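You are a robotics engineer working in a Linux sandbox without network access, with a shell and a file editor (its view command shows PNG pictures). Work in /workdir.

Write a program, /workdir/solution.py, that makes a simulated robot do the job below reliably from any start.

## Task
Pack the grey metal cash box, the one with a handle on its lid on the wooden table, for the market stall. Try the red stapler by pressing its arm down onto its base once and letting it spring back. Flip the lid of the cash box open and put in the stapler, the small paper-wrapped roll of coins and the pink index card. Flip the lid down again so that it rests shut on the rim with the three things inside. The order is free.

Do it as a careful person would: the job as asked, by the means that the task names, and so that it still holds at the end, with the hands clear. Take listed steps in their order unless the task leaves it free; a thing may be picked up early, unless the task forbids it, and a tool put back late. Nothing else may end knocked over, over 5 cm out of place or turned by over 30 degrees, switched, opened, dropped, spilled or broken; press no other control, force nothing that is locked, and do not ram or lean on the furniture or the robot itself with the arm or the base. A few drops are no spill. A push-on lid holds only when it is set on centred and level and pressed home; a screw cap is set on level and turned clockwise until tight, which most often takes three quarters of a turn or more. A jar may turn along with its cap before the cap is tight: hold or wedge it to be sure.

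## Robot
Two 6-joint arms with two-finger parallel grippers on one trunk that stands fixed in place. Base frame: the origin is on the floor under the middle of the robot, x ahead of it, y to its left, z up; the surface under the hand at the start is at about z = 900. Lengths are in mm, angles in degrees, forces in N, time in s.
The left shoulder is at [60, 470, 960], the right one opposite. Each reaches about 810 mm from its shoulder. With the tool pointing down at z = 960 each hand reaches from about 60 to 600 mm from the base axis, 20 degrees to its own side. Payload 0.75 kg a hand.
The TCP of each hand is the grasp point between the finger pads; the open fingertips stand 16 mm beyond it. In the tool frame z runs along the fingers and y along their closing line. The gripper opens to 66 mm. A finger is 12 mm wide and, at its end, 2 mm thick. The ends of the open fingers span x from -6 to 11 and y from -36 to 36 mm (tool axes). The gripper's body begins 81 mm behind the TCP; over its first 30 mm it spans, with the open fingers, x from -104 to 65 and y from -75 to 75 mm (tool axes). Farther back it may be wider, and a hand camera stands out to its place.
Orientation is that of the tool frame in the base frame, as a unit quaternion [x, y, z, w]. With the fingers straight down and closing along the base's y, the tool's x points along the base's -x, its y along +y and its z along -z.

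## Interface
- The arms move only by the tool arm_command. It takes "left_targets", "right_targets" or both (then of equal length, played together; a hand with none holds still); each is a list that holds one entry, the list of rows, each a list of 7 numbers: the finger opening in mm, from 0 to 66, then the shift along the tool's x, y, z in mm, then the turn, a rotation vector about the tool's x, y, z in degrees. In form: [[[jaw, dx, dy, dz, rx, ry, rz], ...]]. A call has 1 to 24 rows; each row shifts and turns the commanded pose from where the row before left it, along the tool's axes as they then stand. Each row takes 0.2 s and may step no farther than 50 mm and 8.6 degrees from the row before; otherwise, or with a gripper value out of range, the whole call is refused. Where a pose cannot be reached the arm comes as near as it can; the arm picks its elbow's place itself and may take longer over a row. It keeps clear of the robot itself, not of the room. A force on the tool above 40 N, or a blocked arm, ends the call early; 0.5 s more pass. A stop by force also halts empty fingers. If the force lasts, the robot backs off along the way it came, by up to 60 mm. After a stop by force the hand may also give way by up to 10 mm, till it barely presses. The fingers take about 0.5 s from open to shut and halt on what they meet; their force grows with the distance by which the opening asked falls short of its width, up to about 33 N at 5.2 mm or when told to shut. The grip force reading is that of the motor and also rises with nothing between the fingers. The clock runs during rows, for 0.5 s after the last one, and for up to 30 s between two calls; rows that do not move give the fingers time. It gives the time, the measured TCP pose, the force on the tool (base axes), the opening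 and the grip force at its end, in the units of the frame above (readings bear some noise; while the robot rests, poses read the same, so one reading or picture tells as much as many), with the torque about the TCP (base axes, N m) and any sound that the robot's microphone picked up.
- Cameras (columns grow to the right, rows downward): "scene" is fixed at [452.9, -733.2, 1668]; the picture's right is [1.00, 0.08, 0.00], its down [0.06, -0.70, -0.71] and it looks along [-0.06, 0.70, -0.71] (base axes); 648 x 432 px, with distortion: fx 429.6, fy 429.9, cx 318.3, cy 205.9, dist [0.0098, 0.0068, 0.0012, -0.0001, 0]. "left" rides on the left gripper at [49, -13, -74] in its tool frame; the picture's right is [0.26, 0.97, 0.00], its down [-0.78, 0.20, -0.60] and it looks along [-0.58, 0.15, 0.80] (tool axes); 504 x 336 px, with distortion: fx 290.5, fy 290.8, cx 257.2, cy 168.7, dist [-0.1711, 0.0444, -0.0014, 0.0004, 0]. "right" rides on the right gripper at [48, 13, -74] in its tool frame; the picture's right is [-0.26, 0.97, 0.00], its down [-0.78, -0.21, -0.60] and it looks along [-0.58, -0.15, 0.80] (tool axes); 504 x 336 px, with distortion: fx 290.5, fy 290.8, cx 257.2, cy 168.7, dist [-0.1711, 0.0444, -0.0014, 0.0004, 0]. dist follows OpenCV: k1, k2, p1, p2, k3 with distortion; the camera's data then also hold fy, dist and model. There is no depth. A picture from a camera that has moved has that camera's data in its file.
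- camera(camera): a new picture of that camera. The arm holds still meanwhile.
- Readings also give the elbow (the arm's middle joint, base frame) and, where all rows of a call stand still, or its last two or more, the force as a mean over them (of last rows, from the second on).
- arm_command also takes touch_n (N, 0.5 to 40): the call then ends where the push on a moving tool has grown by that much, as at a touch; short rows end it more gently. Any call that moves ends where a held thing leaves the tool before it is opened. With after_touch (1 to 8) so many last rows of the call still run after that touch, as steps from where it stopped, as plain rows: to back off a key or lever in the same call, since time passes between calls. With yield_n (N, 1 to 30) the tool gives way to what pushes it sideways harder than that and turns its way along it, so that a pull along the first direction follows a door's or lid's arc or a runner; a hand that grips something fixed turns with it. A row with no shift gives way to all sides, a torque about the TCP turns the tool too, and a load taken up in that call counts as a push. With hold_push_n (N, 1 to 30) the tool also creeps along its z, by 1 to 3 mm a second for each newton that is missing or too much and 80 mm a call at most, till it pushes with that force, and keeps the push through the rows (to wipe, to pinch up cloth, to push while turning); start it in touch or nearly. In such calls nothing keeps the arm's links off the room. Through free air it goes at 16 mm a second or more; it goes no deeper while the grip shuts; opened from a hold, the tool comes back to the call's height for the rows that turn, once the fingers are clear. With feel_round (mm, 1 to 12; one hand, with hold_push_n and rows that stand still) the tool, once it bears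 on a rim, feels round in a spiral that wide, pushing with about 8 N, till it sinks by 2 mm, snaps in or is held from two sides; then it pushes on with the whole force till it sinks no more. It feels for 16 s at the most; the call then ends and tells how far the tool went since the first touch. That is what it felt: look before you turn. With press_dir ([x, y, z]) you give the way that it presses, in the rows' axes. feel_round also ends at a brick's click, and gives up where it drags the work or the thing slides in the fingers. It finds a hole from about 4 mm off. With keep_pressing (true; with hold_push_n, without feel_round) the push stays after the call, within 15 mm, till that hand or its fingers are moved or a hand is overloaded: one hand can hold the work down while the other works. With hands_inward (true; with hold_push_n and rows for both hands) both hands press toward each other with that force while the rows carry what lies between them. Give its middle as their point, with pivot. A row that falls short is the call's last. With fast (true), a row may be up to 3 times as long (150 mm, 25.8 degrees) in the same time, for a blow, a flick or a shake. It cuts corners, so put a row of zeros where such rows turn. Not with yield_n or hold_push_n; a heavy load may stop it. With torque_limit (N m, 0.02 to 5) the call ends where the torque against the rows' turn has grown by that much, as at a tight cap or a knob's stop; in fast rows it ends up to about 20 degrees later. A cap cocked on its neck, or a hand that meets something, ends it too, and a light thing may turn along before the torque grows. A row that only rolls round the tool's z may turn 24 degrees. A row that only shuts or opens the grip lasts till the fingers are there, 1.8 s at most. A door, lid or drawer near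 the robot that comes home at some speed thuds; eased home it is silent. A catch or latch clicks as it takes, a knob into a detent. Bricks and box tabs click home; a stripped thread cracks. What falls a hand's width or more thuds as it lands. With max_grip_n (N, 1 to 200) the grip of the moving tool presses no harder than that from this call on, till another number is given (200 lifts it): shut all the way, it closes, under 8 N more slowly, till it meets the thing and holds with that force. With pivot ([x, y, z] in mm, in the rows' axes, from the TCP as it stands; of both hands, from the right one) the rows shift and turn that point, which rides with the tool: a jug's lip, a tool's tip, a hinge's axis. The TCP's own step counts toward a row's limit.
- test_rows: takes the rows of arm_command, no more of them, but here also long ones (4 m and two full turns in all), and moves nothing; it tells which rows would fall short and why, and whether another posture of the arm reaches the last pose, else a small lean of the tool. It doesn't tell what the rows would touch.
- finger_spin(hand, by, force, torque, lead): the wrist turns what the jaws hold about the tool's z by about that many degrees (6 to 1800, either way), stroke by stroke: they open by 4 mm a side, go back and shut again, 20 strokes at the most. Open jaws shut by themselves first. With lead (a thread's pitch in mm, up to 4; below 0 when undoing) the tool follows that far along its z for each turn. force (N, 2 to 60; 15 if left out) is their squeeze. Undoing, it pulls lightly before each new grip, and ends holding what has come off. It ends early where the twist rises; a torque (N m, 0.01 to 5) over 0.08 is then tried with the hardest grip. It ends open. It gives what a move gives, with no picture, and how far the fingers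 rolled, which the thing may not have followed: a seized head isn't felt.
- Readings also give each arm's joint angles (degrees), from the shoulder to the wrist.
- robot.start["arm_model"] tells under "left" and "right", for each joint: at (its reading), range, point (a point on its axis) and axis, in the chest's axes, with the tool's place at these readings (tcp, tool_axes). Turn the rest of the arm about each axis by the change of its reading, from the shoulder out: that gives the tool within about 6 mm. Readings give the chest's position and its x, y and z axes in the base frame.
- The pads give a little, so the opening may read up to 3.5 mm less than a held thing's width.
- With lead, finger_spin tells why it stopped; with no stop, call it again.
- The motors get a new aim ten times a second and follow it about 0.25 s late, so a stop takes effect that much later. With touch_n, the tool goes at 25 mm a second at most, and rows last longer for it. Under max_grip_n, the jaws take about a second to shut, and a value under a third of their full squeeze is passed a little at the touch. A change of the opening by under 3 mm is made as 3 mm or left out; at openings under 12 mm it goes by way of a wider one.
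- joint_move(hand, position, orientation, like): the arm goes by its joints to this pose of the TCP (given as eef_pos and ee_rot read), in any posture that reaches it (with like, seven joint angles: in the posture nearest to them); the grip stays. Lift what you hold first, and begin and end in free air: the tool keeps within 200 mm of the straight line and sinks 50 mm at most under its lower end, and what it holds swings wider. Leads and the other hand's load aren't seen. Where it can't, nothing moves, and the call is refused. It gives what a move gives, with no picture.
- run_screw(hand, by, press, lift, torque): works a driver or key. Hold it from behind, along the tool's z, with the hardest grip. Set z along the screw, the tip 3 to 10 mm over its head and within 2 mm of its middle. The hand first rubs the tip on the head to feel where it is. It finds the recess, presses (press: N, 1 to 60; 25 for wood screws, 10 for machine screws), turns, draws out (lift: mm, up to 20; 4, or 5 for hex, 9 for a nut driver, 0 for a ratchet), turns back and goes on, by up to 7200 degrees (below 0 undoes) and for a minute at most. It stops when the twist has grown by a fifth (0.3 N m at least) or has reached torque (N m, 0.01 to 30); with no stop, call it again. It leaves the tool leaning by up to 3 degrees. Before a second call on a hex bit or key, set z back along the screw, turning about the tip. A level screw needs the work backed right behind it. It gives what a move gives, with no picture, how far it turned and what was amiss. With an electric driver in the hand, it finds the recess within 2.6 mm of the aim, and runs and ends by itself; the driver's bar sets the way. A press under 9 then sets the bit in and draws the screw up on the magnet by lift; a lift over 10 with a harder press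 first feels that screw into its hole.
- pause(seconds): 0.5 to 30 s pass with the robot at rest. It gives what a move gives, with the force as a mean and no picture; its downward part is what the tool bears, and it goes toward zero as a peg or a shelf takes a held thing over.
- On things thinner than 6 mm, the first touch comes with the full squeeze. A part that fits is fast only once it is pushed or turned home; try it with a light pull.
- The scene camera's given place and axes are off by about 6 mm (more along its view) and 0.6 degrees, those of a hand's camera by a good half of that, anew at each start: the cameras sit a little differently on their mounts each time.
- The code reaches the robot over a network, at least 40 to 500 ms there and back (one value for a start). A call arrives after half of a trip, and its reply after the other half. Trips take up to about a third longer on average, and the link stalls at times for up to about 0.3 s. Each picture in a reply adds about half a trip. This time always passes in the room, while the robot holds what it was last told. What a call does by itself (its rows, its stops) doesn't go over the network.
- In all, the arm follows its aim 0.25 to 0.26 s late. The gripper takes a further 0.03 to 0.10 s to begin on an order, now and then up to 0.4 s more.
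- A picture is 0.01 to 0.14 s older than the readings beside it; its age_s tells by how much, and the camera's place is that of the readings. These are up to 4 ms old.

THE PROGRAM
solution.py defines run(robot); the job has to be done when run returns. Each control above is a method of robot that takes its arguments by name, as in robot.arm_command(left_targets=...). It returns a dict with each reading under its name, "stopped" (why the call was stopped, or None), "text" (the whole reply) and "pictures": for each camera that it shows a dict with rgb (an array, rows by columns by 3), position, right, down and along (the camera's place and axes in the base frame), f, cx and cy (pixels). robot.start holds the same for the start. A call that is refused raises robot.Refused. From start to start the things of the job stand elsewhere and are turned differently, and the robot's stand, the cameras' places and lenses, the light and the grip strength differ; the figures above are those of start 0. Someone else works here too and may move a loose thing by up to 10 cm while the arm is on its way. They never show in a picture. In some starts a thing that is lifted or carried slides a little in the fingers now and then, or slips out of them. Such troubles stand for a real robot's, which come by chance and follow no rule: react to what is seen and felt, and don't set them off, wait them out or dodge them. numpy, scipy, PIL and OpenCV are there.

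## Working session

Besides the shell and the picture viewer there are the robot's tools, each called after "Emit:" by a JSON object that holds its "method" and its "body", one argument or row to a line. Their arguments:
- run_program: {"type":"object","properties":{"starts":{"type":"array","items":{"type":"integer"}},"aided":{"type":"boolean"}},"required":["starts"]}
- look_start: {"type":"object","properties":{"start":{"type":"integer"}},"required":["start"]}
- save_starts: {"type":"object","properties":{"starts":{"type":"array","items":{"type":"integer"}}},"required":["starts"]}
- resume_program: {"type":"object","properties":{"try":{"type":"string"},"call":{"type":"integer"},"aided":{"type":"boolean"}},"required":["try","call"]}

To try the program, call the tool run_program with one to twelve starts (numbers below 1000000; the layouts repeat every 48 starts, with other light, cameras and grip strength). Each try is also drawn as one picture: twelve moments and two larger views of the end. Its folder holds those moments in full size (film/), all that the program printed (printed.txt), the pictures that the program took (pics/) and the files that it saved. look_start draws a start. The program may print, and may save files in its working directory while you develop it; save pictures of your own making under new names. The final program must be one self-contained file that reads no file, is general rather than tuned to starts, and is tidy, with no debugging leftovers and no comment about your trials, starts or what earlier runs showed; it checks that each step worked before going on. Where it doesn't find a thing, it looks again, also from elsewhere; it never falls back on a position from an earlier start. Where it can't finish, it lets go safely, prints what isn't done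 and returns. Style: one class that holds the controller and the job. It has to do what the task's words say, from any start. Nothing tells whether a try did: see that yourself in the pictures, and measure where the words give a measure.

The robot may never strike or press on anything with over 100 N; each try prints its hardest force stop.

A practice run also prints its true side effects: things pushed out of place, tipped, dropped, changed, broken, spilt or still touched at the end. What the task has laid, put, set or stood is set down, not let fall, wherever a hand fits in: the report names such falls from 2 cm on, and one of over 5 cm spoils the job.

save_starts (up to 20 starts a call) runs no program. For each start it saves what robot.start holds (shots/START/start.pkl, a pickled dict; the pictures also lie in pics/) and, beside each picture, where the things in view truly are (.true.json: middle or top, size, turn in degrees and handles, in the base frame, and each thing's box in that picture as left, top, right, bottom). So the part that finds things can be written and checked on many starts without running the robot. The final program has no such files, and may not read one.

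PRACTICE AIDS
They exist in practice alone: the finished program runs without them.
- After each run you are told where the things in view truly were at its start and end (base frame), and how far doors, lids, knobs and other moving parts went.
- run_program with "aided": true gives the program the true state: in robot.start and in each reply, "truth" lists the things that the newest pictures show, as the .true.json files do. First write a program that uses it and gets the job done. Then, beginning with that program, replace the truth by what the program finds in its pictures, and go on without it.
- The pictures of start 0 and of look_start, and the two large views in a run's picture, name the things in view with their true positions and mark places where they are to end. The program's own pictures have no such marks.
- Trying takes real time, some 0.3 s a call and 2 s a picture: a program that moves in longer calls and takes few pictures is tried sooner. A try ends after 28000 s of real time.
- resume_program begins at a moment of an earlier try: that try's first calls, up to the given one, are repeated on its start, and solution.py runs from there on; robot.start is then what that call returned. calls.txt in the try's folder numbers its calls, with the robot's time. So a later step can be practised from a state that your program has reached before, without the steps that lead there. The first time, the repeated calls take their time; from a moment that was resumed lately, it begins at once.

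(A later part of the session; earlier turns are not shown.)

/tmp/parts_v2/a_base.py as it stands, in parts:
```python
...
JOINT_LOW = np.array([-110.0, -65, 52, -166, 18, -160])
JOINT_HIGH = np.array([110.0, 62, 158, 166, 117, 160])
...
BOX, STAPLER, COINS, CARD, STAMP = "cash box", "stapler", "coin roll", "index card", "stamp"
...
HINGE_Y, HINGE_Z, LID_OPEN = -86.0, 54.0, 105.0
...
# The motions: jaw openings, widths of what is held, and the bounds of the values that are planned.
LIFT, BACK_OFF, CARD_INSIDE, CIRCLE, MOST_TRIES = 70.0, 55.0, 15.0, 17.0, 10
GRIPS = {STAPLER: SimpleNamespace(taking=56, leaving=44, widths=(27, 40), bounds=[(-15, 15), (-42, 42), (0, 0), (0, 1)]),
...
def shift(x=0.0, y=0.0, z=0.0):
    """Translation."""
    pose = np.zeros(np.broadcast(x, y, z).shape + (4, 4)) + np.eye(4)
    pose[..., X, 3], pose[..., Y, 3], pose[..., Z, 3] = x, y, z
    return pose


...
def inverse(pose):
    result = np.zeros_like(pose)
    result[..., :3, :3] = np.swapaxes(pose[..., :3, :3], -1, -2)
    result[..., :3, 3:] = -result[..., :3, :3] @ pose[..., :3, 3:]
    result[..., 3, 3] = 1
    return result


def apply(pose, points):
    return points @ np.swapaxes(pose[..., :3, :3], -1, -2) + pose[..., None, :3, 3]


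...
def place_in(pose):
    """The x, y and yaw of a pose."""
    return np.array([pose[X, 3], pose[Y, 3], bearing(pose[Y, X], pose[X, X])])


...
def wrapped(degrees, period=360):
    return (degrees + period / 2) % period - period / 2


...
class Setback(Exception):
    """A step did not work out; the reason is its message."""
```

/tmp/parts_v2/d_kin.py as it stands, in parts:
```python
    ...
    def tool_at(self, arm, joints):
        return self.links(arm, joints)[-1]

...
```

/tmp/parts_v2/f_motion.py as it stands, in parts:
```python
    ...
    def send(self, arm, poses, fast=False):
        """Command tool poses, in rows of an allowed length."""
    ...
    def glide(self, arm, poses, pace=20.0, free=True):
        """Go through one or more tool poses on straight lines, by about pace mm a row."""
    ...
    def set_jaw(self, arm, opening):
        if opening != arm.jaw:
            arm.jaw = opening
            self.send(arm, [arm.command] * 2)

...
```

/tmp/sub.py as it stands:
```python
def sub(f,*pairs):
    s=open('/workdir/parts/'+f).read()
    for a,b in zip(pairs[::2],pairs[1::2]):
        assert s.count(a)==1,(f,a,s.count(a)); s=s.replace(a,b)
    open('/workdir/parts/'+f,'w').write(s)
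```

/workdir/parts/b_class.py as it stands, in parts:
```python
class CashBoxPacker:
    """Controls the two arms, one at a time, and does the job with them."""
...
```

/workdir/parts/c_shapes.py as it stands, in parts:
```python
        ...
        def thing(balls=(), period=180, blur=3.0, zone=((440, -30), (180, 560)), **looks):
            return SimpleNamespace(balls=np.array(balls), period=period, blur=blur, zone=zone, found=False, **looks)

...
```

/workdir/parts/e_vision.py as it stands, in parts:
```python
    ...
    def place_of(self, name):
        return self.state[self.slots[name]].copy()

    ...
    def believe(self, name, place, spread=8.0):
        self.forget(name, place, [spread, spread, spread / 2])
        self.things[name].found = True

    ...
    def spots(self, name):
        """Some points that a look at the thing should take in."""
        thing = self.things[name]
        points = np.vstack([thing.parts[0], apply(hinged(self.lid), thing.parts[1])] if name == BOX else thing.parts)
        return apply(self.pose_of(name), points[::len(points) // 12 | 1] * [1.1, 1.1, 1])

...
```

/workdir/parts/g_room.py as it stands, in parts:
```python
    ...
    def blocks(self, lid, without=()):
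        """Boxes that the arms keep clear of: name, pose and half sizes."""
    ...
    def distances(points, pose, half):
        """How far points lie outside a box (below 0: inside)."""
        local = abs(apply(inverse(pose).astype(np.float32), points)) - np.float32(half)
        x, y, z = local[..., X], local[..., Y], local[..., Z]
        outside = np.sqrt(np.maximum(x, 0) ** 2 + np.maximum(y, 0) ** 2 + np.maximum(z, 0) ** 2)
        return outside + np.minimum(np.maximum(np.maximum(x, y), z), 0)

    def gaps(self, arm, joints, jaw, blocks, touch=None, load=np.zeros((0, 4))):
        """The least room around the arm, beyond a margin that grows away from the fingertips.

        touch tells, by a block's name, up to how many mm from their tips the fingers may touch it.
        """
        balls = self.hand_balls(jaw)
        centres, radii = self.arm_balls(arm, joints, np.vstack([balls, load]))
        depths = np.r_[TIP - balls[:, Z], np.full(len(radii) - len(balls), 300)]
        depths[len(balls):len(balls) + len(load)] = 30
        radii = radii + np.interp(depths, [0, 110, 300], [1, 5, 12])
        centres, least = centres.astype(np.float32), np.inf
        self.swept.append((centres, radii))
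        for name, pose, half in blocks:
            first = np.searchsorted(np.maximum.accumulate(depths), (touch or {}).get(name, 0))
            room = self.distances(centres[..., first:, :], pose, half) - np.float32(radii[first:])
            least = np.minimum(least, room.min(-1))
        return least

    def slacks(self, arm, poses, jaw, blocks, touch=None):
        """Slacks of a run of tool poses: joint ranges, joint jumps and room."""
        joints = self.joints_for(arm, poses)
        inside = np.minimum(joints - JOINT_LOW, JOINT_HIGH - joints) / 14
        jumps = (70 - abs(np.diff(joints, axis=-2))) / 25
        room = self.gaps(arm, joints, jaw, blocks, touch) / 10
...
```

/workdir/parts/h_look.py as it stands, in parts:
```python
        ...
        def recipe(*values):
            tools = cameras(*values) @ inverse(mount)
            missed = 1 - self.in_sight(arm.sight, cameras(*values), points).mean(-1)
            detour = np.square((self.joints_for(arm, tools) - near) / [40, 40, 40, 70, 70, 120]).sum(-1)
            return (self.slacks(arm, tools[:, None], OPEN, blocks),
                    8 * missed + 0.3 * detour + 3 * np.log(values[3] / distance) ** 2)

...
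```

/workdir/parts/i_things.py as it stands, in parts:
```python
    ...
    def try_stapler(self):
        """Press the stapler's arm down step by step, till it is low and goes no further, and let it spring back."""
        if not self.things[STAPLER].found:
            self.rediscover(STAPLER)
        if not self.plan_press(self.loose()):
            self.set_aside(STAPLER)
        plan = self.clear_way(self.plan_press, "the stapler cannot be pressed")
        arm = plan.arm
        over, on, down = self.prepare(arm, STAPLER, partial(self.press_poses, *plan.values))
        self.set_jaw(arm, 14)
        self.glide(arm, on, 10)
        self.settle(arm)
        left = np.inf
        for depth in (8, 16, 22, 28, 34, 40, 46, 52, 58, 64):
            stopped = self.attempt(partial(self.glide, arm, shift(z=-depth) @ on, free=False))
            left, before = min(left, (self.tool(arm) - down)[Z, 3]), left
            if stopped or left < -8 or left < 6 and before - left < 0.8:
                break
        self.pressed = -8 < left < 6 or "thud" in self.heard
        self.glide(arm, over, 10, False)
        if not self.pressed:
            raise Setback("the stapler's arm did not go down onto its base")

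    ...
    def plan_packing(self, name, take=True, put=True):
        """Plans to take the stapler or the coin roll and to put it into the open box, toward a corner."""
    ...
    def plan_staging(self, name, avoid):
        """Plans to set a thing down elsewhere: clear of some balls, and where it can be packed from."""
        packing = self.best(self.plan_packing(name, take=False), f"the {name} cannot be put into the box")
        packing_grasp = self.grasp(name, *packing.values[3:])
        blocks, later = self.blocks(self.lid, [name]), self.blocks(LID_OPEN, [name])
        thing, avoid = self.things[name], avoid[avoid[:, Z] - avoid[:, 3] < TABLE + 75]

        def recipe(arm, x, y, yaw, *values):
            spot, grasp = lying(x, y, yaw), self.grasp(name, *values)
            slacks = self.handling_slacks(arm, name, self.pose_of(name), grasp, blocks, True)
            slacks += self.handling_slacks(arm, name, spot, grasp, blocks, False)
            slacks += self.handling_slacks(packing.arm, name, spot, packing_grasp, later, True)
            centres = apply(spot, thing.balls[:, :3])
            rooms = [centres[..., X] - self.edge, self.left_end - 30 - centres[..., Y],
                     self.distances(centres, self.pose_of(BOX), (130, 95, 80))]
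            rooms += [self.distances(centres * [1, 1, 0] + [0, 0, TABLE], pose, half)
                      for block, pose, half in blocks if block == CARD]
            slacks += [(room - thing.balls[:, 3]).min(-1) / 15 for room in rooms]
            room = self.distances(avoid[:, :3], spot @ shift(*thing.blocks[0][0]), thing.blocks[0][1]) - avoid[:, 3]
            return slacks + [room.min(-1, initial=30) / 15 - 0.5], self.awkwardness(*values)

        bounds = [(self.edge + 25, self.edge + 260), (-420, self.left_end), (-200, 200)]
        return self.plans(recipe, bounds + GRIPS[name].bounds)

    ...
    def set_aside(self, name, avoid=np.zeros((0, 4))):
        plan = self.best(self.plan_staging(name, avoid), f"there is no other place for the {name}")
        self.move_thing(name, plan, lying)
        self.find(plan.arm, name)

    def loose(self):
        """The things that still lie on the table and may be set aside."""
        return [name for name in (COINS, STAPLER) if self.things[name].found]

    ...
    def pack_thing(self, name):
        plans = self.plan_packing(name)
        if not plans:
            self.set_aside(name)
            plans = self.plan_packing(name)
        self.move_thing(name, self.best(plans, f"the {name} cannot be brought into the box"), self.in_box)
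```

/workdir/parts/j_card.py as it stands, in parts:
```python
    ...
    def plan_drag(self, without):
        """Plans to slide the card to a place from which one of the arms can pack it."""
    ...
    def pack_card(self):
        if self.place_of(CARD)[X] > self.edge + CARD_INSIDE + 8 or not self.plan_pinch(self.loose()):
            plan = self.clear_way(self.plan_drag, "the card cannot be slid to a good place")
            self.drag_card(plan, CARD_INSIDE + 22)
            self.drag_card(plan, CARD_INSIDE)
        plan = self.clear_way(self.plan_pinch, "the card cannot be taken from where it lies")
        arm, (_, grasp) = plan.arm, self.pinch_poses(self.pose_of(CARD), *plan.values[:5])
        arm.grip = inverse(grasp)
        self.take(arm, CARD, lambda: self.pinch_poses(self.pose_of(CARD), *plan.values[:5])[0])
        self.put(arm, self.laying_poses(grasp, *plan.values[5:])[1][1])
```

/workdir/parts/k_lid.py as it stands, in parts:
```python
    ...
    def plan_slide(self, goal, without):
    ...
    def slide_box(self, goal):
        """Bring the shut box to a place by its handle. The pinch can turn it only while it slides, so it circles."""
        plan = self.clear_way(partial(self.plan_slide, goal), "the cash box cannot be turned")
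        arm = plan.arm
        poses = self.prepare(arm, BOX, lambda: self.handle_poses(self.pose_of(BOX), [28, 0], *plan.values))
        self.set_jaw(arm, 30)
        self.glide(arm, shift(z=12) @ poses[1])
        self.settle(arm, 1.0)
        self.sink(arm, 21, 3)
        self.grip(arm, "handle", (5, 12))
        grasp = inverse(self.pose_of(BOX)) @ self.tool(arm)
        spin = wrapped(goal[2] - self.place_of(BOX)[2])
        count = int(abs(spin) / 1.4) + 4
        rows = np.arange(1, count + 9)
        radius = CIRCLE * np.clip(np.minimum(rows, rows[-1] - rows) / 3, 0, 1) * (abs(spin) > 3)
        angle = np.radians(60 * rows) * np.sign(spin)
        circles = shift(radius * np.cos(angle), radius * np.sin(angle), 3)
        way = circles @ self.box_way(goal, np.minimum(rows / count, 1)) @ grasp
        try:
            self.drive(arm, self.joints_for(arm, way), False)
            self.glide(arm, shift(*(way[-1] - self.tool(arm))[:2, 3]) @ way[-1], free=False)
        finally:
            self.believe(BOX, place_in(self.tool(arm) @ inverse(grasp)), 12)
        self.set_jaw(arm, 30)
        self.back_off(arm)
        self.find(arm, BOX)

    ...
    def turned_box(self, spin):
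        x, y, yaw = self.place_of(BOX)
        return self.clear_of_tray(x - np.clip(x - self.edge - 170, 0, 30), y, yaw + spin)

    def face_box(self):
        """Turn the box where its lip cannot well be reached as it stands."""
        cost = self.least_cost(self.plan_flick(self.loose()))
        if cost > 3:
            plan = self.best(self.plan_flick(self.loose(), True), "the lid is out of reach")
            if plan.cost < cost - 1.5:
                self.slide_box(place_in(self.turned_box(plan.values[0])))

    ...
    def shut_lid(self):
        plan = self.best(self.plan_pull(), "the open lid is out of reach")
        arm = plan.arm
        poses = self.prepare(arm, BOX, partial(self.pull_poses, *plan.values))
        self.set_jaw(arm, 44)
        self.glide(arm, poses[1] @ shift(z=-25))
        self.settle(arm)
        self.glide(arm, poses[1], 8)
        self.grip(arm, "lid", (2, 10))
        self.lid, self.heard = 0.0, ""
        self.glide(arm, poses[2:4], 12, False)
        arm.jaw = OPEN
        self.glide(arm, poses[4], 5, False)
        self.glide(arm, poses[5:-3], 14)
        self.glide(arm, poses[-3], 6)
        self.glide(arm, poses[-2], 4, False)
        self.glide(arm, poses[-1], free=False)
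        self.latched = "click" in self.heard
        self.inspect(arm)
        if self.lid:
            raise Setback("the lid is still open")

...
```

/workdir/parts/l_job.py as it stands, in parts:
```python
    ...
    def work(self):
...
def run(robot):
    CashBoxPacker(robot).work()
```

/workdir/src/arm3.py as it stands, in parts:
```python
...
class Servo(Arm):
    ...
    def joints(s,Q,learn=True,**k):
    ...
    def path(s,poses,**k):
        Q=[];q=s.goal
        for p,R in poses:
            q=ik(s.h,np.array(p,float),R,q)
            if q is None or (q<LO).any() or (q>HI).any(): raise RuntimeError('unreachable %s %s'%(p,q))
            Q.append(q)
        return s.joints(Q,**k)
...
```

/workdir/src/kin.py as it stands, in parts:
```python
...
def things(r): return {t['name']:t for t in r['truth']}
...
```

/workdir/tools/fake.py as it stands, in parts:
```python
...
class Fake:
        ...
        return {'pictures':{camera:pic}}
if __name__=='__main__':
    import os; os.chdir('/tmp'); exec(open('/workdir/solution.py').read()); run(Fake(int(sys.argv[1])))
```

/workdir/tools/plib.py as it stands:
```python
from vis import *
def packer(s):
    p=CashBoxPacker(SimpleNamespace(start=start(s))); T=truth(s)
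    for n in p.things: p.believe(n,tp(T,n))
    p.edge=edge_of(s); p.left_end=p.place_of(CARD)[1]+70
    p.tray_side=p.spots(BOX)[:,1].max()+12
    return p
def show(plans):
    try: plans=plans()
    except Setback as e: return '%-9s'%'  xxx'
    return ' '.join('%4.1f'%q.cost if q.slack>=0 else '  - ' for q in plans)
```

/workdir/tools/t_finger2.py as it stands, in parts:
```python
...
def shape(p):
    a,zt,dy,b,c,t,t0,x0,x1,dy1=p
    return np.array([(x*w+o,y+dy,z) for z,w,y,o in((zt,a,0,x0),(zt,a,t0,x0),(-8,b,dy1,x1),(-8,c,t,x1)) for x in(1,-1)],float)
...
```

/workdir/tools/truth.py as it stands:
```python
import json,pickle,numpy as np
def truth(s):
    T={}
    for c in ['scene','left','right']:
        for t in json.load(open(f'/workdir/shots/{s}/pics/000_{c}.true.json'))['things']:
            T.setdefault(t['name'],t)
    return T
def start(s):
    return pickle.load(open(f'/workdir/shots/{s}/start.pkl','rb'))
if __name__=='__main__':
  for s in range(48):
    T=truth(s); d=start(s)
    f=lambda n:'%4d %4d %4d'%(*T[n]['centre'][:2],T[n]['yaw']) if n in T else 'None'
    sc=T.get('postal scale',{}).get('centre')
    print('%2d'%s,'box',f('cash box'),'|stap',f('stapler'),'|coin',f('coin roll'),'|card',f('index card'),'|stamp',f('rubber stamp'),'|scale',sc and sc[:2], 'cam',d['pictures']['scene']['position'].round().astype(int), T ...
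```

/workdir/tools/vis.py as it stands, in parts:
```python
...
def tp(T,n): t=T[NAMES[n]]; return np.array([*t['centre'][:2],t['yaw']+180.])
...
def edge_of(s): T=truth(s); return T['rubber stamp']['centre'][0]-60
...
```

```bash
cd /workdir && cat > tools/chain.py <<'EOF'
# kinematic run of the whole job with perfect perception
from plib import *
from fake import Fake
class Dry(CashBoxPacker):
    def survey(p):
        T=truth(p.s)
        for n in p.things: p.believe(n,tp(T,n))
        p.edge=edge_of(p.s); p.left_end=p.place_of(CARD)[1]+70
        p.tray_side=p.spots(BOX)[:,1].max()+12+p.tray; p.box_home=p.place_of(BOX)
    def picture(p,name): return SimpleNamespace(name=name)
    def observe(p,view,wanted=None): return True
    def inspect(p,arm=None): return None
    def gap_shows(p,view): return True
    def measure_edge(p,*a): pass
    def find(p,arm,name,near=None): pass
    def rediscover(p,name): raise Setback('lost '+name)
    def grip(p,arm,name,w): p.set_jaw(arm,0)
    def holds(p,arm): return True
    def sink(p,arm,most,lag=5): p.glide(arm,shift(z=-12)@p.tool_at(arm,arm.goal),free=False); return True
    def drive(p,arm,path,free=True):
        p.send(arm,p.tool_at(arm,np.array(path))); arm.goal=path[-1]
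    def try_stapler(p):
        try: super().try_stapler()
        except Setback as e:
            if 'did not go' not in str(e): raise
        p.pressed=True
    def shut_lid(p): super().shut_lid(); p.latched=True
    def best(p,plans,complaint):
        q=CashBoxPacker.best(plans,complaint)
        if hasattr(q,'arm'): p.ev.append('%s:%s%.1f'%(KEY.get(complaint.split(' cannot')[-1].split(' for ')[0],complaint),q.arm.name[0],q.cost))
        return q
    def set_aside(p,name,*a): p.ev.append('ASIDE(%s)'%name[:4]); super().set_aside(name,*a)
    def slide_box(p,goal): p.ev.append('TURN(%d)'%wrapped(goal[2]-p.place_of(BOX)[2])); super().slide_box(goal)
KEY={' be pressed':'press','the lid is out of reach':'lid',' be turned':'turn',' be slid to a good place':'drag',' be taken from where it lies':'pinch',' be brought into the box':'pack',' be put into the box':'put','there is no other place':'stage','the open lid is out of reach':'pull'}
if __name__=='__main__':
    MOST_TRIES=2
    for s in map(int,sys.argv[1:]):
        t=time.time(); p=Dry(Fake(s)); p.s=s; p.ev=[]; p.tray=23
        import builtins; pr=builtins.print; builtins.print=lambda *a,**k:p.ev.append('<<'+a[0]+'>>')
        try: p.work()
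        finally: builtins.print=pr
        print(s,'%ds'%(time.time()-t),' '.join(p.ev),flush=True)
EOF
export OMP_NUM_THREADS=1; (timeout 550 python3 tools/chain.py 3 0 > /tmp/c0.txt 2>&1 & timeout 550 python3 tools/chain.py 24 8 > /tmp/c1.txt 2>&1; wait); cat /tmp/c0.txt /tmp/c1.txt
```

```text
Traceback (most recent call last):
  File "/workdir/tools/chain.py", line 40, in <module>
    try: p.work()
         ~~~~~~^^
  File "<string>", line 1732, in work
  File "<string>", line 1712, in attempt
  File "<string>", line 1680, in pack
  File "<string>", line 1589, in open_lid
  File "<string>", line 1567, in flick
  File "<string>", line 695, in send
  File "/workdir/tools/fake.py", line 16, in arm_command
    assert np.linalg.norm(w[1:4])<=50 and np.linalg.norm(w[4:])<=8.6 and 0<=w[0]<=66,w
           ^^^^^^^^^^^^^^^^^^^^^^^^^^^^^^^^^^^^^^^^^^^^^^^^^^^^^^^^^^^^^^^^^^^^^^^^^
AssertionError: [66.0, -0.008765436935163962, 141.03351030340616, -48.23431242037327, 0.0, 0.0, 0.0]
```

```bash
cd /workdir && sed -i 's/assert np.linalg.norm(w\[1:4\])<=50 and/assert np.linalg.norm(w[1:4])<=(150 if k.get("fast") else 50) and/' tools/fake.py && export OMP_NUM_THREADS=1; (timeout 550 python3 tools/chain.py 3 0 > /tmp/c0.txt 2>&1 & timeout 550 python3 tools/chain.py 24 8 > /tmp/c1.txt 2>&1; wait); cat /tmp/c0.txt /tmp/c1.txt
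```

```text
24 273s press:l0.5 lid:r0.1 drag:l0.4 pinch:l0.7 pack:r0.5 ASIDE(stap) put:r1.1 <<Could not yet put the stapler in: there is no other place for the stapler.>> ASIDE(stap) put:r1.1 <<Could not yet put the stapler in: there is no other place for the stapler.>> ASIDE(stap) put:r1.0 <<Could not yet put the stapler in: there is no other place for the stapler.>> ASIDE(stap) put:r1.0 <<Could not yet put the stapler in: there is no other place for the stapler.>> ASIDE(stap) put:r1.0 <<Could not yet put the stapler in: there is no other place for the stapler.>> ASIDE(stap) put:r1.0 <<Could not yet put the stapler in: there is no other place for the stapler.>> ASIDE(stap) put:r1.1 <<Could not yet put the stapler in: there is no other place for the stapler.>> ASIDE(stap) put:r1.0 <<Could not yet put the stapler in: there is no other place for the stapler.>> ASIDE(stap) put:r1.0 <<Could not yet put the stapler in: there is no other place for the stapler.>> ASIDE(stap) put:r1.1 <<Could not yet put the stapler in: there is no other place for the stapler.>> pull:r0.2 <<Not done: put the stapler in.>>
```

```bash
cd /workdir && cat > /tmp/prof.py <<'EOF'
import sys; sys.path.insert(0,'/workdir/tools')
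from plib import *
import cProfile,pstats
p=packer(3); p.lid=LID_OPEN
def f():
    for n,g in (('pack',lambda:p.plan_packing(STAPLER)),('drag',lambda:p.plan_drag(())),('stage',lambda:p.plan_staging(STAPLER,np.zeros((0,4))))):
        t=time.time(); print(n,show(g),'%.1f'%(time.time()-t))
cProfile.run('f()','/tmp/pr'); pstats.Stats('/tmp/pr').sort_stats('tottime').print_stats(12)
EOF
OMP_NUM_THREADS=1 python3 /tmp/prof.py | cut -c1-150
```

```text
pack  6.9
drag  0.2 11.6
stage  0.2 13.7
Sun Jan  3 13:55:09 2027    /tmp/pr

         294079 function calls in 32.218 seconds

   Ordered by: internal time
   List reduced from 181 to 12 due to restriction <12>

   ncalls  tottime  percall  cumtime  percall filename:lineno(function)
     7348   13.288    0.002   13.310    0.002 <string>:95(apply)
     6776   13.120    0.002   26.946    0.004 <string>:849(distances)
     8077    1.456    0.000    1.456    0.000 {method 'reduce' of 'numpy.ufunc' objects}
     7172    1.012    0.000    1.012    0.000 {built-in method builtins.abs}
      198    0.757    0.004   29.139    0.147 <string>:857(gaps)
      198    0.317    0.002    0.576    0.003 <string>:271(links)
     2492    0.305    0.000    0.344    0.000 <string>:54(turn)
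     6864    0.256    0.000    0.417    0.000 <string>:87(inverse)
      198    0.252    0.001    1.702    0.009 <string>:317(arm_balls)
      198    0.152    0.001    0.311    0.002 <string>:284(joints_for)
     7370    0.148    0.000    0.148    0.000 {method 'astype' of 'numpy.ndarray' objects}
      110    0.119    0.001    2.193    0.020 <string>:883(thing_slack)
```

```bash
cd /workdir && cat > /tmp/ed3.py <<'EOF'
import sys; sys.path.insert(0,'/workdir/tools')
from sub import sub
sub('g_room.py','''        local = abs(apply(inverse(pose).astype(np.float32), points)) - np.float32(half)
        x, y, z = local[..., X], local[..., Y], local[..., Z]
        outside = np.sqrt(np.maximum(x, 0) ** 2 + np.maximum(y, 0) ** 2 + np.maximum(z, 0) ** 2)
        return outside + np.minimum(np.maximum(np.maximum(x, y), z), 0)
''','''        to_box = inverse(pose).astype(np.float32)
        local = to_box[:3, :3] @ points.reshape(-1, 3).T
        local += to_box[:3, 3:]
        np.abs(local, out=local)
        local -= np.float32(half)[:, None]
        inside = np.minimum(local.max(0), 0)
        np.maximum(local, 0, out=local)
        return (inside + np.sqrt(np.einsum("ij,ij->j", local, local))).reshape(points.shape[:-1])
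''','''        centres, least = centres.astype(np.float32), np.inf
        self.swept.append((centres, radii))
        for name, pose, half in blocks:
            first = np.searchsorted(np.maximum.accumulate(depths), (touch or {}).get(name, 0))
            room = self.distances(centres[..., first:, :], pose, half) - np.float32(radii[first:])
            least = np.minimum(least, room.min(-1))
        return least
''','''        self.swept.append((centres, radii))
        trials = np.moveaxis(centres.astype(np.float32), (-2, -3), (0, 1)).reshape(len(radii), joints.shape[-2], -1, 3)
        trials, radii = np.ascontiguousarray(trials), np.float32(radii)[:, None]
        middles = trials.mean(2)
        reaches = np.sqrt(np.square(trials - middles[:, :, None]).sum(-1).max(2)) + radii
        rooms = np.full(trials.shape[:-1], AMPLE, np.float32)
        for name, pose, half in blocks:
            near = self.distances(middles, pose, half) < reaches + AMPLE
            near &= depths[:, None] >= (touch or {}).get(name, 0)
            rooms[near] = np.minimum(rooms[near], self.distances(trials[near], pose, half) - (radii * near)[near, None])
        return rooms.min(0).T.reshape(joints.shape[:-1])
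''','''        depths[len(balls):len(balls) + len(load)] = 30''','''        depths[len(balls):len(balls) + len(load)] = 45''')
sub('a_base.py','''LIFT, BACK_OFF, CARD_INSIDE, CIRCLE, MOST_TRIES = 70.0, 55.0, 15.0, 17.0, 10''','''LIFT, BACK_OFF, AMPLE, CARD_INSIDE, CIRCLE, MOST_TRIES = 70.0, 55.0, 15.0, 15.0, 17.0, 10''')
sub('i_things.py','''            room = self.distances(avoid[:, :3], spot @ shift(*thing.blocks[0][0]), thing.blocks[0][1]) - avoid[:, 3]
''','''            middle, half = thing.blocks[0]
            room = self.distances(apply(inverse(spot), avoid[:, :3]), shift(*middle), half) - avoid[:, 3]
''')
EOF
python3 /tmp/ed3.py; OMP_NUM_THREADS=1 python3 /tmp/prof.py | cut -c1-150
```

```text
pack  2.0
drag  0.2 3.1
stage  0.2 4.6
Sun Jan  3 13:55:42 2027    /tmp/pr

         411493 function calls in 9.744 seconds

   Ordered by: internal time
   List reduced from 184 to 12 due to restriction <12>

   ncalls  tottime  percall  cumtime  percall filename:lineno(function)
    11330    2.671    0.000    3.644    0.000 <string>:849(distances)
    15645    1.693    0.000    1.693    0.000 {method 'reduce' of 'numpy.ufunc' objects}
      198    1.360    0.007    8.137    0.041 <string>:861(gaps)
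      594    0.860    0.001    0.865    0.001 <string>:95(apply)
      198    0.557    0.003    0.557    0.003 {built-in method numpy.ascontiguousarray}
    11330    0.341    0.000    0.341    0.000 {built-in method numpy._core._multiarray_umath.c_einsum}
      198    0.306    0.002    0.561    0.003 <string>:271(links)
     2492    0.296    0.000    0.336    0.000 <string>:54(turn)
      198    0.213    0.001    1.597    0.008 <string>:317(arm_balls)
    11440    0.184    0.000    0.310    0.000 <string>:87(inverse)
      198    0.148    0.001    0.298    0.002 <string>:284(joints_for)
    11924    0.144    0.000    0.144    0.000 {method 'astype' of 'numpy.ndarray' objects}
```

```bash
cd /workdir && sed -i "s/    MOST_TRIES=2/    import vis; vis.MOST_TRIES=2/" tools/chain.py && export OMP_NUM_THREADS=1; (timeout 570 python3 tools/chain.py $(seq 0 2 47) > /tmp/c0.txt 2>&1 & timeout 570 python3 tools/chain.py $(seq 1 2 47) > /tmp/c1.txt 2>&1; wait); cat /tmp/c0.txt /tmp/c1.txt | sed 's/Could not yet //g' | sort -n
```

```text
0 31s press:l0.3 lid:r0.3 TURN(33) turn:r0.1 lid:r0.7 drag:l0.0 pinch:r0.0 pack:r0.3 ASIDE(stap) put:r0.5 stage:l0.5 pack:r0.5 pull:r0.0 TURN(-33) turn:r0.1
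1 43s press:l0.0 lid:l0.2 TURN(7) turn:l0.6 lid:l0.2 ASIDE(stap) put:l1.0 stage:l0.0 lid:l0.2 drag:l0.0 pinch:l0.0 pack:r0.9 pack:l1.8 pull:l0.3 TURN(-7) turn:l0.6
2 34s press:l0.0 lid:r1.2 TURN(17) <<put the index card in: the cash box cannot be turned.>> lid:r1.2 TURN(17) <<put the index card in: the cash box cannot be turned.>> lid:r1.2 TURN(18) <<put the coin roll in: the cash box cannot be turned.>> lid:r1.2 TURN(18) <<put the coin roll in: the cash box cannot be turned.>> lid:r1.1 TURN(18) <<put the stapler in: the cash box cannot be turned.>> lid:r1.2 TURN(18) <<put the stapler in: the cash box cannot be turned.>> <<Not done: put the index card in.>> <<Not done: put the coin roll in.>> <<Not done: put the stapler in.>>
3 46s press:l0.0 ASIDE(coin) put:r0.9 <<put the index card in: there is no other place for the coin roll.>> ASIDE(coin) put:r0.9 <<put the index card in: there is no other place for the coin roll.>> ASIDE(coin) put:r0.9 <<put the coin roll in: there is no other place for the coin roll.>> ASIDE(coin) put:r0.9 <<put the coin roll in: there is no other place for the coin roll.>> ASIDE(coin) put:r0.9 <<put the stapler in: there is no other place for the coin roll.>> ASIDE(coin) put:r0.8 <<put the stapler in: there is no other place for the coin roll.>> <<Not done: put the index card in.>> <<Not done: put the coin roll in.>> <<Not done: put the stapler in.>>
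4 35s press:l0.2 lid:r0.6 TURN(45) turn:r0.3 lid:r0.2 drag:l0.8 pinch:r0.5 pack:r0.6 ASIDE(stap) put:r1.2 stage:l0.0 pack:r1.2 pull:r0.0 TURN(-45) turn:r0.3
5 42s press:l0.5 lid:r1.0 ASIDE(coin) put:r1.0 stage:r0.0 lid:r1.0 drag:l0.6 pinch:r0.1 pack:r1.0 ASIDE(stap) put:r2.2 <<put the stapler in: there is no other place for the stapler.>> ASIDE(stap) put:r2.3 <<put the stapler in: there is no other place for the stapler.>> <<shut the lid: the open lid is out of reach.>> <<shut the lid: the open lid is out of reach.>> <<Not done: put the stapler in.>> <<Not done: shut the lid.>>
6 34s press:l0.3 lid:r0.2 drag:l0.4 pinch:l0.4 pack:r1.0 ASIDE(stap) put:r3.3 stage:l1.0 pack:r3.1 pull:r0.2
7 24s press:r0.1 lid:r0.5 drag:l0.5 pinch:r0.1 pack:r1.3 pack:r2.8 pull:r0.3
8 58s press:l0.3 lid:r1.1 TURN(-61) turn:r0.2 ASIDE(coin) put:r0.6 stage:r0.0 turn:r0.2 lid:r0.3 ASIDE(coin) put:r0.3 stage:r0.0 lid:r0.3 drag:l0.5 pinch:r0.3 pack:r0.3 ASIDE(stap) put:r0.6 <<put the stapler in: there is no other place for the stapler.>> ASIDE(stap) put:r0.6 <<put the stapler in: there is no other place for the stapler.>> pull:r0.0 TURN(61) turn:r0.2 <<Not done: put the stapler in.>>
9 29s press:l0.0 lid:r1.2 TURN(69) turn:r1.4 lid:r1.0 drag:l0.4 pinch:r0.5 pack:r0.5 pack:r1.1 pull:r0.0 TURN(-69) turn:r1.3
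10 36s press:l0.1 lid:r0.2 drag:l0.3 pinch:r0.1 pack:r0.5 ASIDE(stap) put:r1.1 stage:l1.0 pack:r1.2 pull:r0.0
11 23s press:r0.1 lid:r0.4 drag:l0.2 pinch:r0.0 pack:r0.4 pack:r0.9 pull:r0.0
12 64s press:l0.2 lid:r0.9 TURN(-61) turn:r0.2 ASIDE(coin) put:r0.5 stage:r0.0 turn:r0.2 lid:r0.7 drag:l0.6 ASIDE(stap) put:r0.5 drag:l1.0 pinch:r0.3 pack:r0.3 ASIDE(stap) put:r0.6 <<put the stapler in: there is no other place for the stapler.>> ASIDE(stap) put:r0.6 <<put the stapler in: there is no other place for the stapler.>> pull:r0.0 TURN(61) turn:r0.2 <<Not done: put the stapler in.>>
13 68s press:l0.6 lid:r1.6 TURN(-43) turn:r0.1 ASIDE(coin) put:r0.4 stage:r0.4 turn:r0.1 ASIDE(stap) put:r0.5 <<put the index card in: there is no other place for the stapler.>> ASIDE(stap) put:r0.5 <<put the index card in: there is no other place for the stapler.>> ASIDE(stap) put:r0.5 <<put the coin roll in: there is no other place for the stapler.>> ASIDE(stap) put:r0.5 <<put the coin roll in: there is no other place for the stapler.>> ASIDE(stap) put:r0.5 <<put the stapler in: there is no other place for the stapler.>> ASIDE(stap) put:r0.5 <<put the stapler in: there is no other place for the stapler.>> TURN(43) turn:r0.1 <<Not done: put the index card in.>> <<Not done: put the coin roll in.>> <<Not done: put the stapler in.>>
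14 35s press:l2.1 lid:r0.5 TURN(43) turn:r0.2 ASIDE(coin) put:r0.5 stage:r0.3 turn:r0.2 lid:r0.5 drag:l0.3 pinch:r0.2 pack:r0.4 pack:r1.1 pull:r0.0 TURN(-43) turn:r0.2
15 25s press:l0.5 lid:r0.1 drag:l0.2 pinch:r0.2 pack:r0.4 pack:r1.6 pull:r0.0
16 26s press:l0.1 lid:r0.4 TURN(38) turn:r0.1 lid:r1.6 drag:l0.0 pinch:r0.0 pack:r0.3 pack:r0.7 pull:r0.0 TURN(-38) turn:r0.1
17 63s press:l0.0 ASIDE(stap) put:r1.3 <<put the index card in: there is no other place for the stapler.>> ASIDE(stap) put:l1.2 stage:l0.0 lid:r0.6 ASIDE(coin) put:l1.1 <<put the index card in: the lid is out of reach.>> lid:r0.6 ASIDE(coin) put:l1.1 <<put the coin roll in: the lid is out of reach.>> lid:r0.6 ASIDE(coin) put:l1.1 <<put the coin roll in: the way is out of reach.>> lid:r0.6 ASIDE(coin) put:l1.2 <<put the stapler in: the way is out of reach.>> lid:r0.6 ASIDE(coin) put:l1.1 <<put the stapler in: the way is out of reach.>> <<Not done: put the index card in.>> <<Not done: put the coin roll in.>> <<Not done: put the stapler in.>>
18 32s press:l0.0 lid:r1.4 TURN(-66) turn:r0.8 lid:r0.5 drag:l0.4 pinch:l0.2 pack:r1.1 ASIDE(stap) put:r2.1 <<put the stapler in: there is no other place for the stapler.>> ASIDE(stap) put:r2.1 <<put the stapler in: there is no other place for the stapler.>> pull:r0.1 TURN(66) turn:r0.8 <<Not done: put the stapler in.>>
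19 45s press:l0.1 lid:r1.3 TURN(-71) turn:r0.4 ASIDE(coin) put:r1.1 stage:r0.0 turn:r0.4 ASIDE(coin) put:r0.3 stage:r0.1 lid:r0.8 drag:l1.2 pinch:r0.3 pack:r0.3 ASIDE(stap) put:r0.6 <<put the stapler in: there is no other place for the stapler.>> ASIDE(stap) put:r0.7 <<put the stapler in: there is no other place for the stapler.>> pull:r0.0 TURN(71) turn:r0.4 <<Not done: put the stapler in.>>
20 33s press:l0.0 lid:r0.2 ASIDE(coin) put:r0.6 stage:r0.0 lid:r0.2 drag:l0.3 pinch:l0.2 pack:r0.7 pack:l2.8 pull:l0.7
21 23s press:r0.1 lid:r0.4 TURN(35) turn:r0.1 lid:r0.2 drag:l0.2 pinch:r0.1 pack:r0.3 pack:r0.8 pull:r0.0 TURN(-35) turn:r0.1
22 25s press:r0.0 lid:r0.5 TURN(42) turn:r0.1 lid:r1.2 drag:l0.2 pinch:r0.2 pack:r0.3 pack:r0.8 pull:r0.0 TURN(-42) turn:r0.1
23 31s press:r0.0 lid:r0.6 TURN(45) turn:r0.2 lid:r0.1 ASIDE(stap) put:r0.6 stage:r0.0 lid:r0.1 drag:l0.4 pinch:r0.1 pack:r0.4 pack:r0.7 pull:r0.0 TURN(-45) turn:r0.2
24 31s press:l0.5 lid:r0.1 drag:l0.4 pinch:l0.7 pack:r0.5 ASIDE(stap) put:r1.1 <<put the stapler in: there is no other place for the stapler.>> ASIDE(stap) put:r1.1 <<put the stapler in: there is no other place for the stapler.>> pull:r0.2 <<Not done: put the stapler in.>>
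25 45s press:l0.9 lid:r1.8 TURN(-85) turn:r2.1 ASIDE(coin) put:r1.4 stage:r0.0 turn:r2.1 lid:r0.3 drag:l0.3 pinch:r0.0 pack:r0.5 ASIDE(stap) put:r1.1 stage:l4.0 pack:r2.0 pull:r0.0 TURN(84) turn:r2.1
26 39s press:l0.0 lid:r1.0 ASIDE(coin) put:r1.1 stage:r0.0 lid:r1.0 drag:l0.7 ASIDE(stap) put:r1.4 stage:l0.7 drag:l0.6 pinch:r0.0 pack:r1.1 pack:r2.5 <<shut the lid: the open lid is out of reach.>> <<shut the lid: the open lid is out of reach.>> <<Not done: shut the lid.>>
27 26s press:l0.1 lid:r1.2 drag:l1.9 pinch:r0.1 pack:r1.2 ASIDE(stap) put:r2.5 stage:l2.6 pack:r3.2 <<shut the lid: the open lid is out of reach.>> <<shut the lid: the open lid is out of reach.>> <<Not done: shut the lid.>>
28 47s press:l0.0 ASIDE(stap) put:r0.9 <<put the index card in: there is no other place for the stapler.>> ASIDE(stap) put:r0.9 <<put the index card in: there is no other place for the stapler.>> ASIDE(stap) put:r0.9 <<put the coin roll in: there is no other place for the stapler.>> ASIDE(stap) put:r0.9 <<put the coin roll in: there is no other place for the stapler.>> ASIDE(stap) put:r0.9 <<put the stapler in: there is no other place for the stapler.>> ASIDE(stap) put:r0.9 <<put the stapler in: there is no other place for the stapler.>> <<Not done: put the index card in.>> <<Not done: put the coin roll in.>> <<Not done: put the stapler in.>>
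29 29s press:l0.0 lid:r0.2 drag:l0.5 pinch:l0.5 pack:r0.5 ASIDE(stap) put:r1.0 stage:l0.5 pack:r1.1 pull:r0.0
```

```bash
cd /workdir && cat >> tools/plib.py <<'EOF'
def why(p,planner):
    """prints, for each optimisation in a planner, the tight slacks and the nearest blocks"""
    opt=p.optimise
    def o(recipe,bounds,count=500):
        q=opt(recipe,bounds,count); g=p.gaps; notes=[]
        def gaps(arm,joints,jaw,blocks,touch=None,**k):
            J=joints.reshape(-1,6); bad=np.minimum(J-JOINT_LOW,JOINT_HIGH-J)
            if bad.min()<4: i,j=np.unravel_index(bad.argmin(),bad.shape); notes.append('%s joint%d pose%d %.0f'%(arm.name[0],j,i,J[i,j]))
            for b in blocks:
                r=g(arm,joints,jaw,[b],touch,**k).ravel()
                if r.min()<3: notes.append('%s %s pose%d %.0f'%(arm.name[0],b[0],r.argmin(),r.min()))
            notes.append('|')
            return g(arm,joints,jaw,blocks,touch,**k)
        p.gaps=gaps; s,_=recipe(*q.values[:,None]); p.gaps=g
        print('cost %.1f'%q.cost,q.values.round(),np.array([np.min(x) for x in s]),' '.join(notes)); return q
    p.optimise=o
    try: planner()
    except Setback as e: print(e)
    p.optimise=opt
EOF
cat > /tmp/w.py <<'EOF'
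import sys; sys.path.insert(0,'/workdir/tools')
from plib import *
for s in (5,26,27,44):
    p=packer(s); p.tray_side+=23; p.things[COINS].found=p.things[STAPLER].found=False; print(s); why(p,p.plan_pull)
p=packer(2); p.tray_side+=23; print(2); why(p,lambda:p.plan_slide(place_in(p.turned_box(17)),p.loose()))
p=packer(3); p.tray_side+=23; print(3); why(p,lambda:p.plan_packing(COINS,put=False)); why(p,lambda:p.plan_staging(COINS,np.zeros((0,4))))
p=packer(28); p.tray_side+=23; print(28); why(p,lambda:p.plan_packing(STAPLER,put=False)); why(p,lambda:p.plan_staging(STAPLER,np.zeros((0,4))))
EOF
OMP_NUM_THREADS=1 python3 /tmp/w.py
```

```text
5
cost 87.4 [ 95.  -6.  26. -32.   8.   1.] [-7.2  0.3  1.5  4.5  1.8] l joint2 pose1 -49 |
cost 2.6 [-81.  -6.  21.  -6.  -2.   0.] [0.  0.  0.6 4.  1.7] r joint2 pose1 52 |
26
cost 78.1 [ 95.   5.  29. -31.   8.   1.] [-6.3  0.3  1.5  4.5  1.8] l joint2 pose1 -36 |
cost 2.2 [-81.   1.  18.  -5.  -3.   0.] [0.  0.1 1.5 3.9 1.6] r joint2 pose1 52 |
27
cost 23.4 [ 95. -10.  22. -32.   6.   1.] [-1.7  0.   1.5  4.3  1.6] l joint2 pose1 28 |
cost 2.6 [-76.  -3.  20.  -5.  -1.   0.] [0.  0.  0.5 4.2 1.9] r joint2 pose1 52 |
44
cost 99.2 [ 95.   8.  24. -24.   9.   1.] [-8.4  0.2  1.5  4.3  2.1] l joint2 pose1 -65 |
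cost 1.5 [-79.   1.  18.  -2.  -0.   0.] [0.2 0.2 1.2 4.2 2.1] r joint2 pose1 55 |
2
cost 9.4 [15. 62.  0.] [-0.5  1.   1.5  1. ] l joint2 pose6 46 |
cost 15.2 [18. 62.  0.] [-1.   1.   1.5  1. ] r joint2 pose1 38 |
3
cost 39.9 [ 76.  55.  70.  10.  35. -18.   0.] [-2.2  1.  -0.9] l joint2 pose0 21 l cash box pose2 -9 |
cost 6.0 [ 19.  20.  25.   0.  -0. -18.   0.] [ 1.4  1.  -0.2] r cash box pose2 -2 |
cost 15.3 [ 95.  32. -97.  -5. -35. -18.   0.] [ 0.4  1.  -1.   0.4] l stapler pose2 -9 l cash box pose2 -10 l cash box pose2 -10 |
cost 0.9 [-47.   8. -84.   2. -27.   9.   1.] [0.9 1.  0.9 1. ] |
cost 49.2 [370. -89.  85.  10.  35. -18.   1.] [-3.   1.  -1.   1.   1.   1.2  1.   2.2  1.   1.3  1.  23.3  5.3 16.4  1.5] l joint2 pose0 11 l cash box pose2 -7 l lid pose2 -3 l lid pose2 -10 | | |
cost 8.0 [377. -88.  88.  -0.  -0. -18.   0.] [ 1.4  1.  -0.4  1.7  1.   1.5  1.   2.2  1.   1.3  1.6 23.2  5.  16.3  1.5] r cash box pose2 -2 r lid pose2 1 r lid pose2 -4 | | |
28
cost 10.2 [ 38. -33.  55.  15.  42.   0.   0.] [ 1.9  1.  -0.5] l lid pose0 -5 |
cost 73.6 [ -92.   15. -175.   -2.   42.    0.    0.] [-6.   1.   0.5] r joint2 pose0 -33 |
cost 39.8 [ 89. -53. -36.  -5.  42.   0.   0.] [ 0.2  1.  -2.3 -0.8] l joint2 pose0 55 l cash box pose2 -12 l cash box pose2 -11 l lid pose2 -23 l lid pose0 -0 l lid pose2 -11 l lid pose3 -22 |
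cost 0.9 [35. 18. 28.  0. 29.  0.  1.] [0.8 1.  1.  0.9] |
cost 25.4 [ 369. -118.  130.    7.   42.    0.    0.] [ 1.9  1.   1.5  0.   1.   1.5  0.5  0.9  1.   1.  -1.8 21.3  0.  16.2  1.5] | l joint5 pose0 160 | |
cost 71.4 [ 558. -330. -107.   15.   42.    0.    0.] [-5.8  1.   1.5  2.1  1.   1.5  1.   1.4  1.   1.5 12.1 34.8  6.3 30.4  1.5] r joint2 pose0 -29 | | |
```

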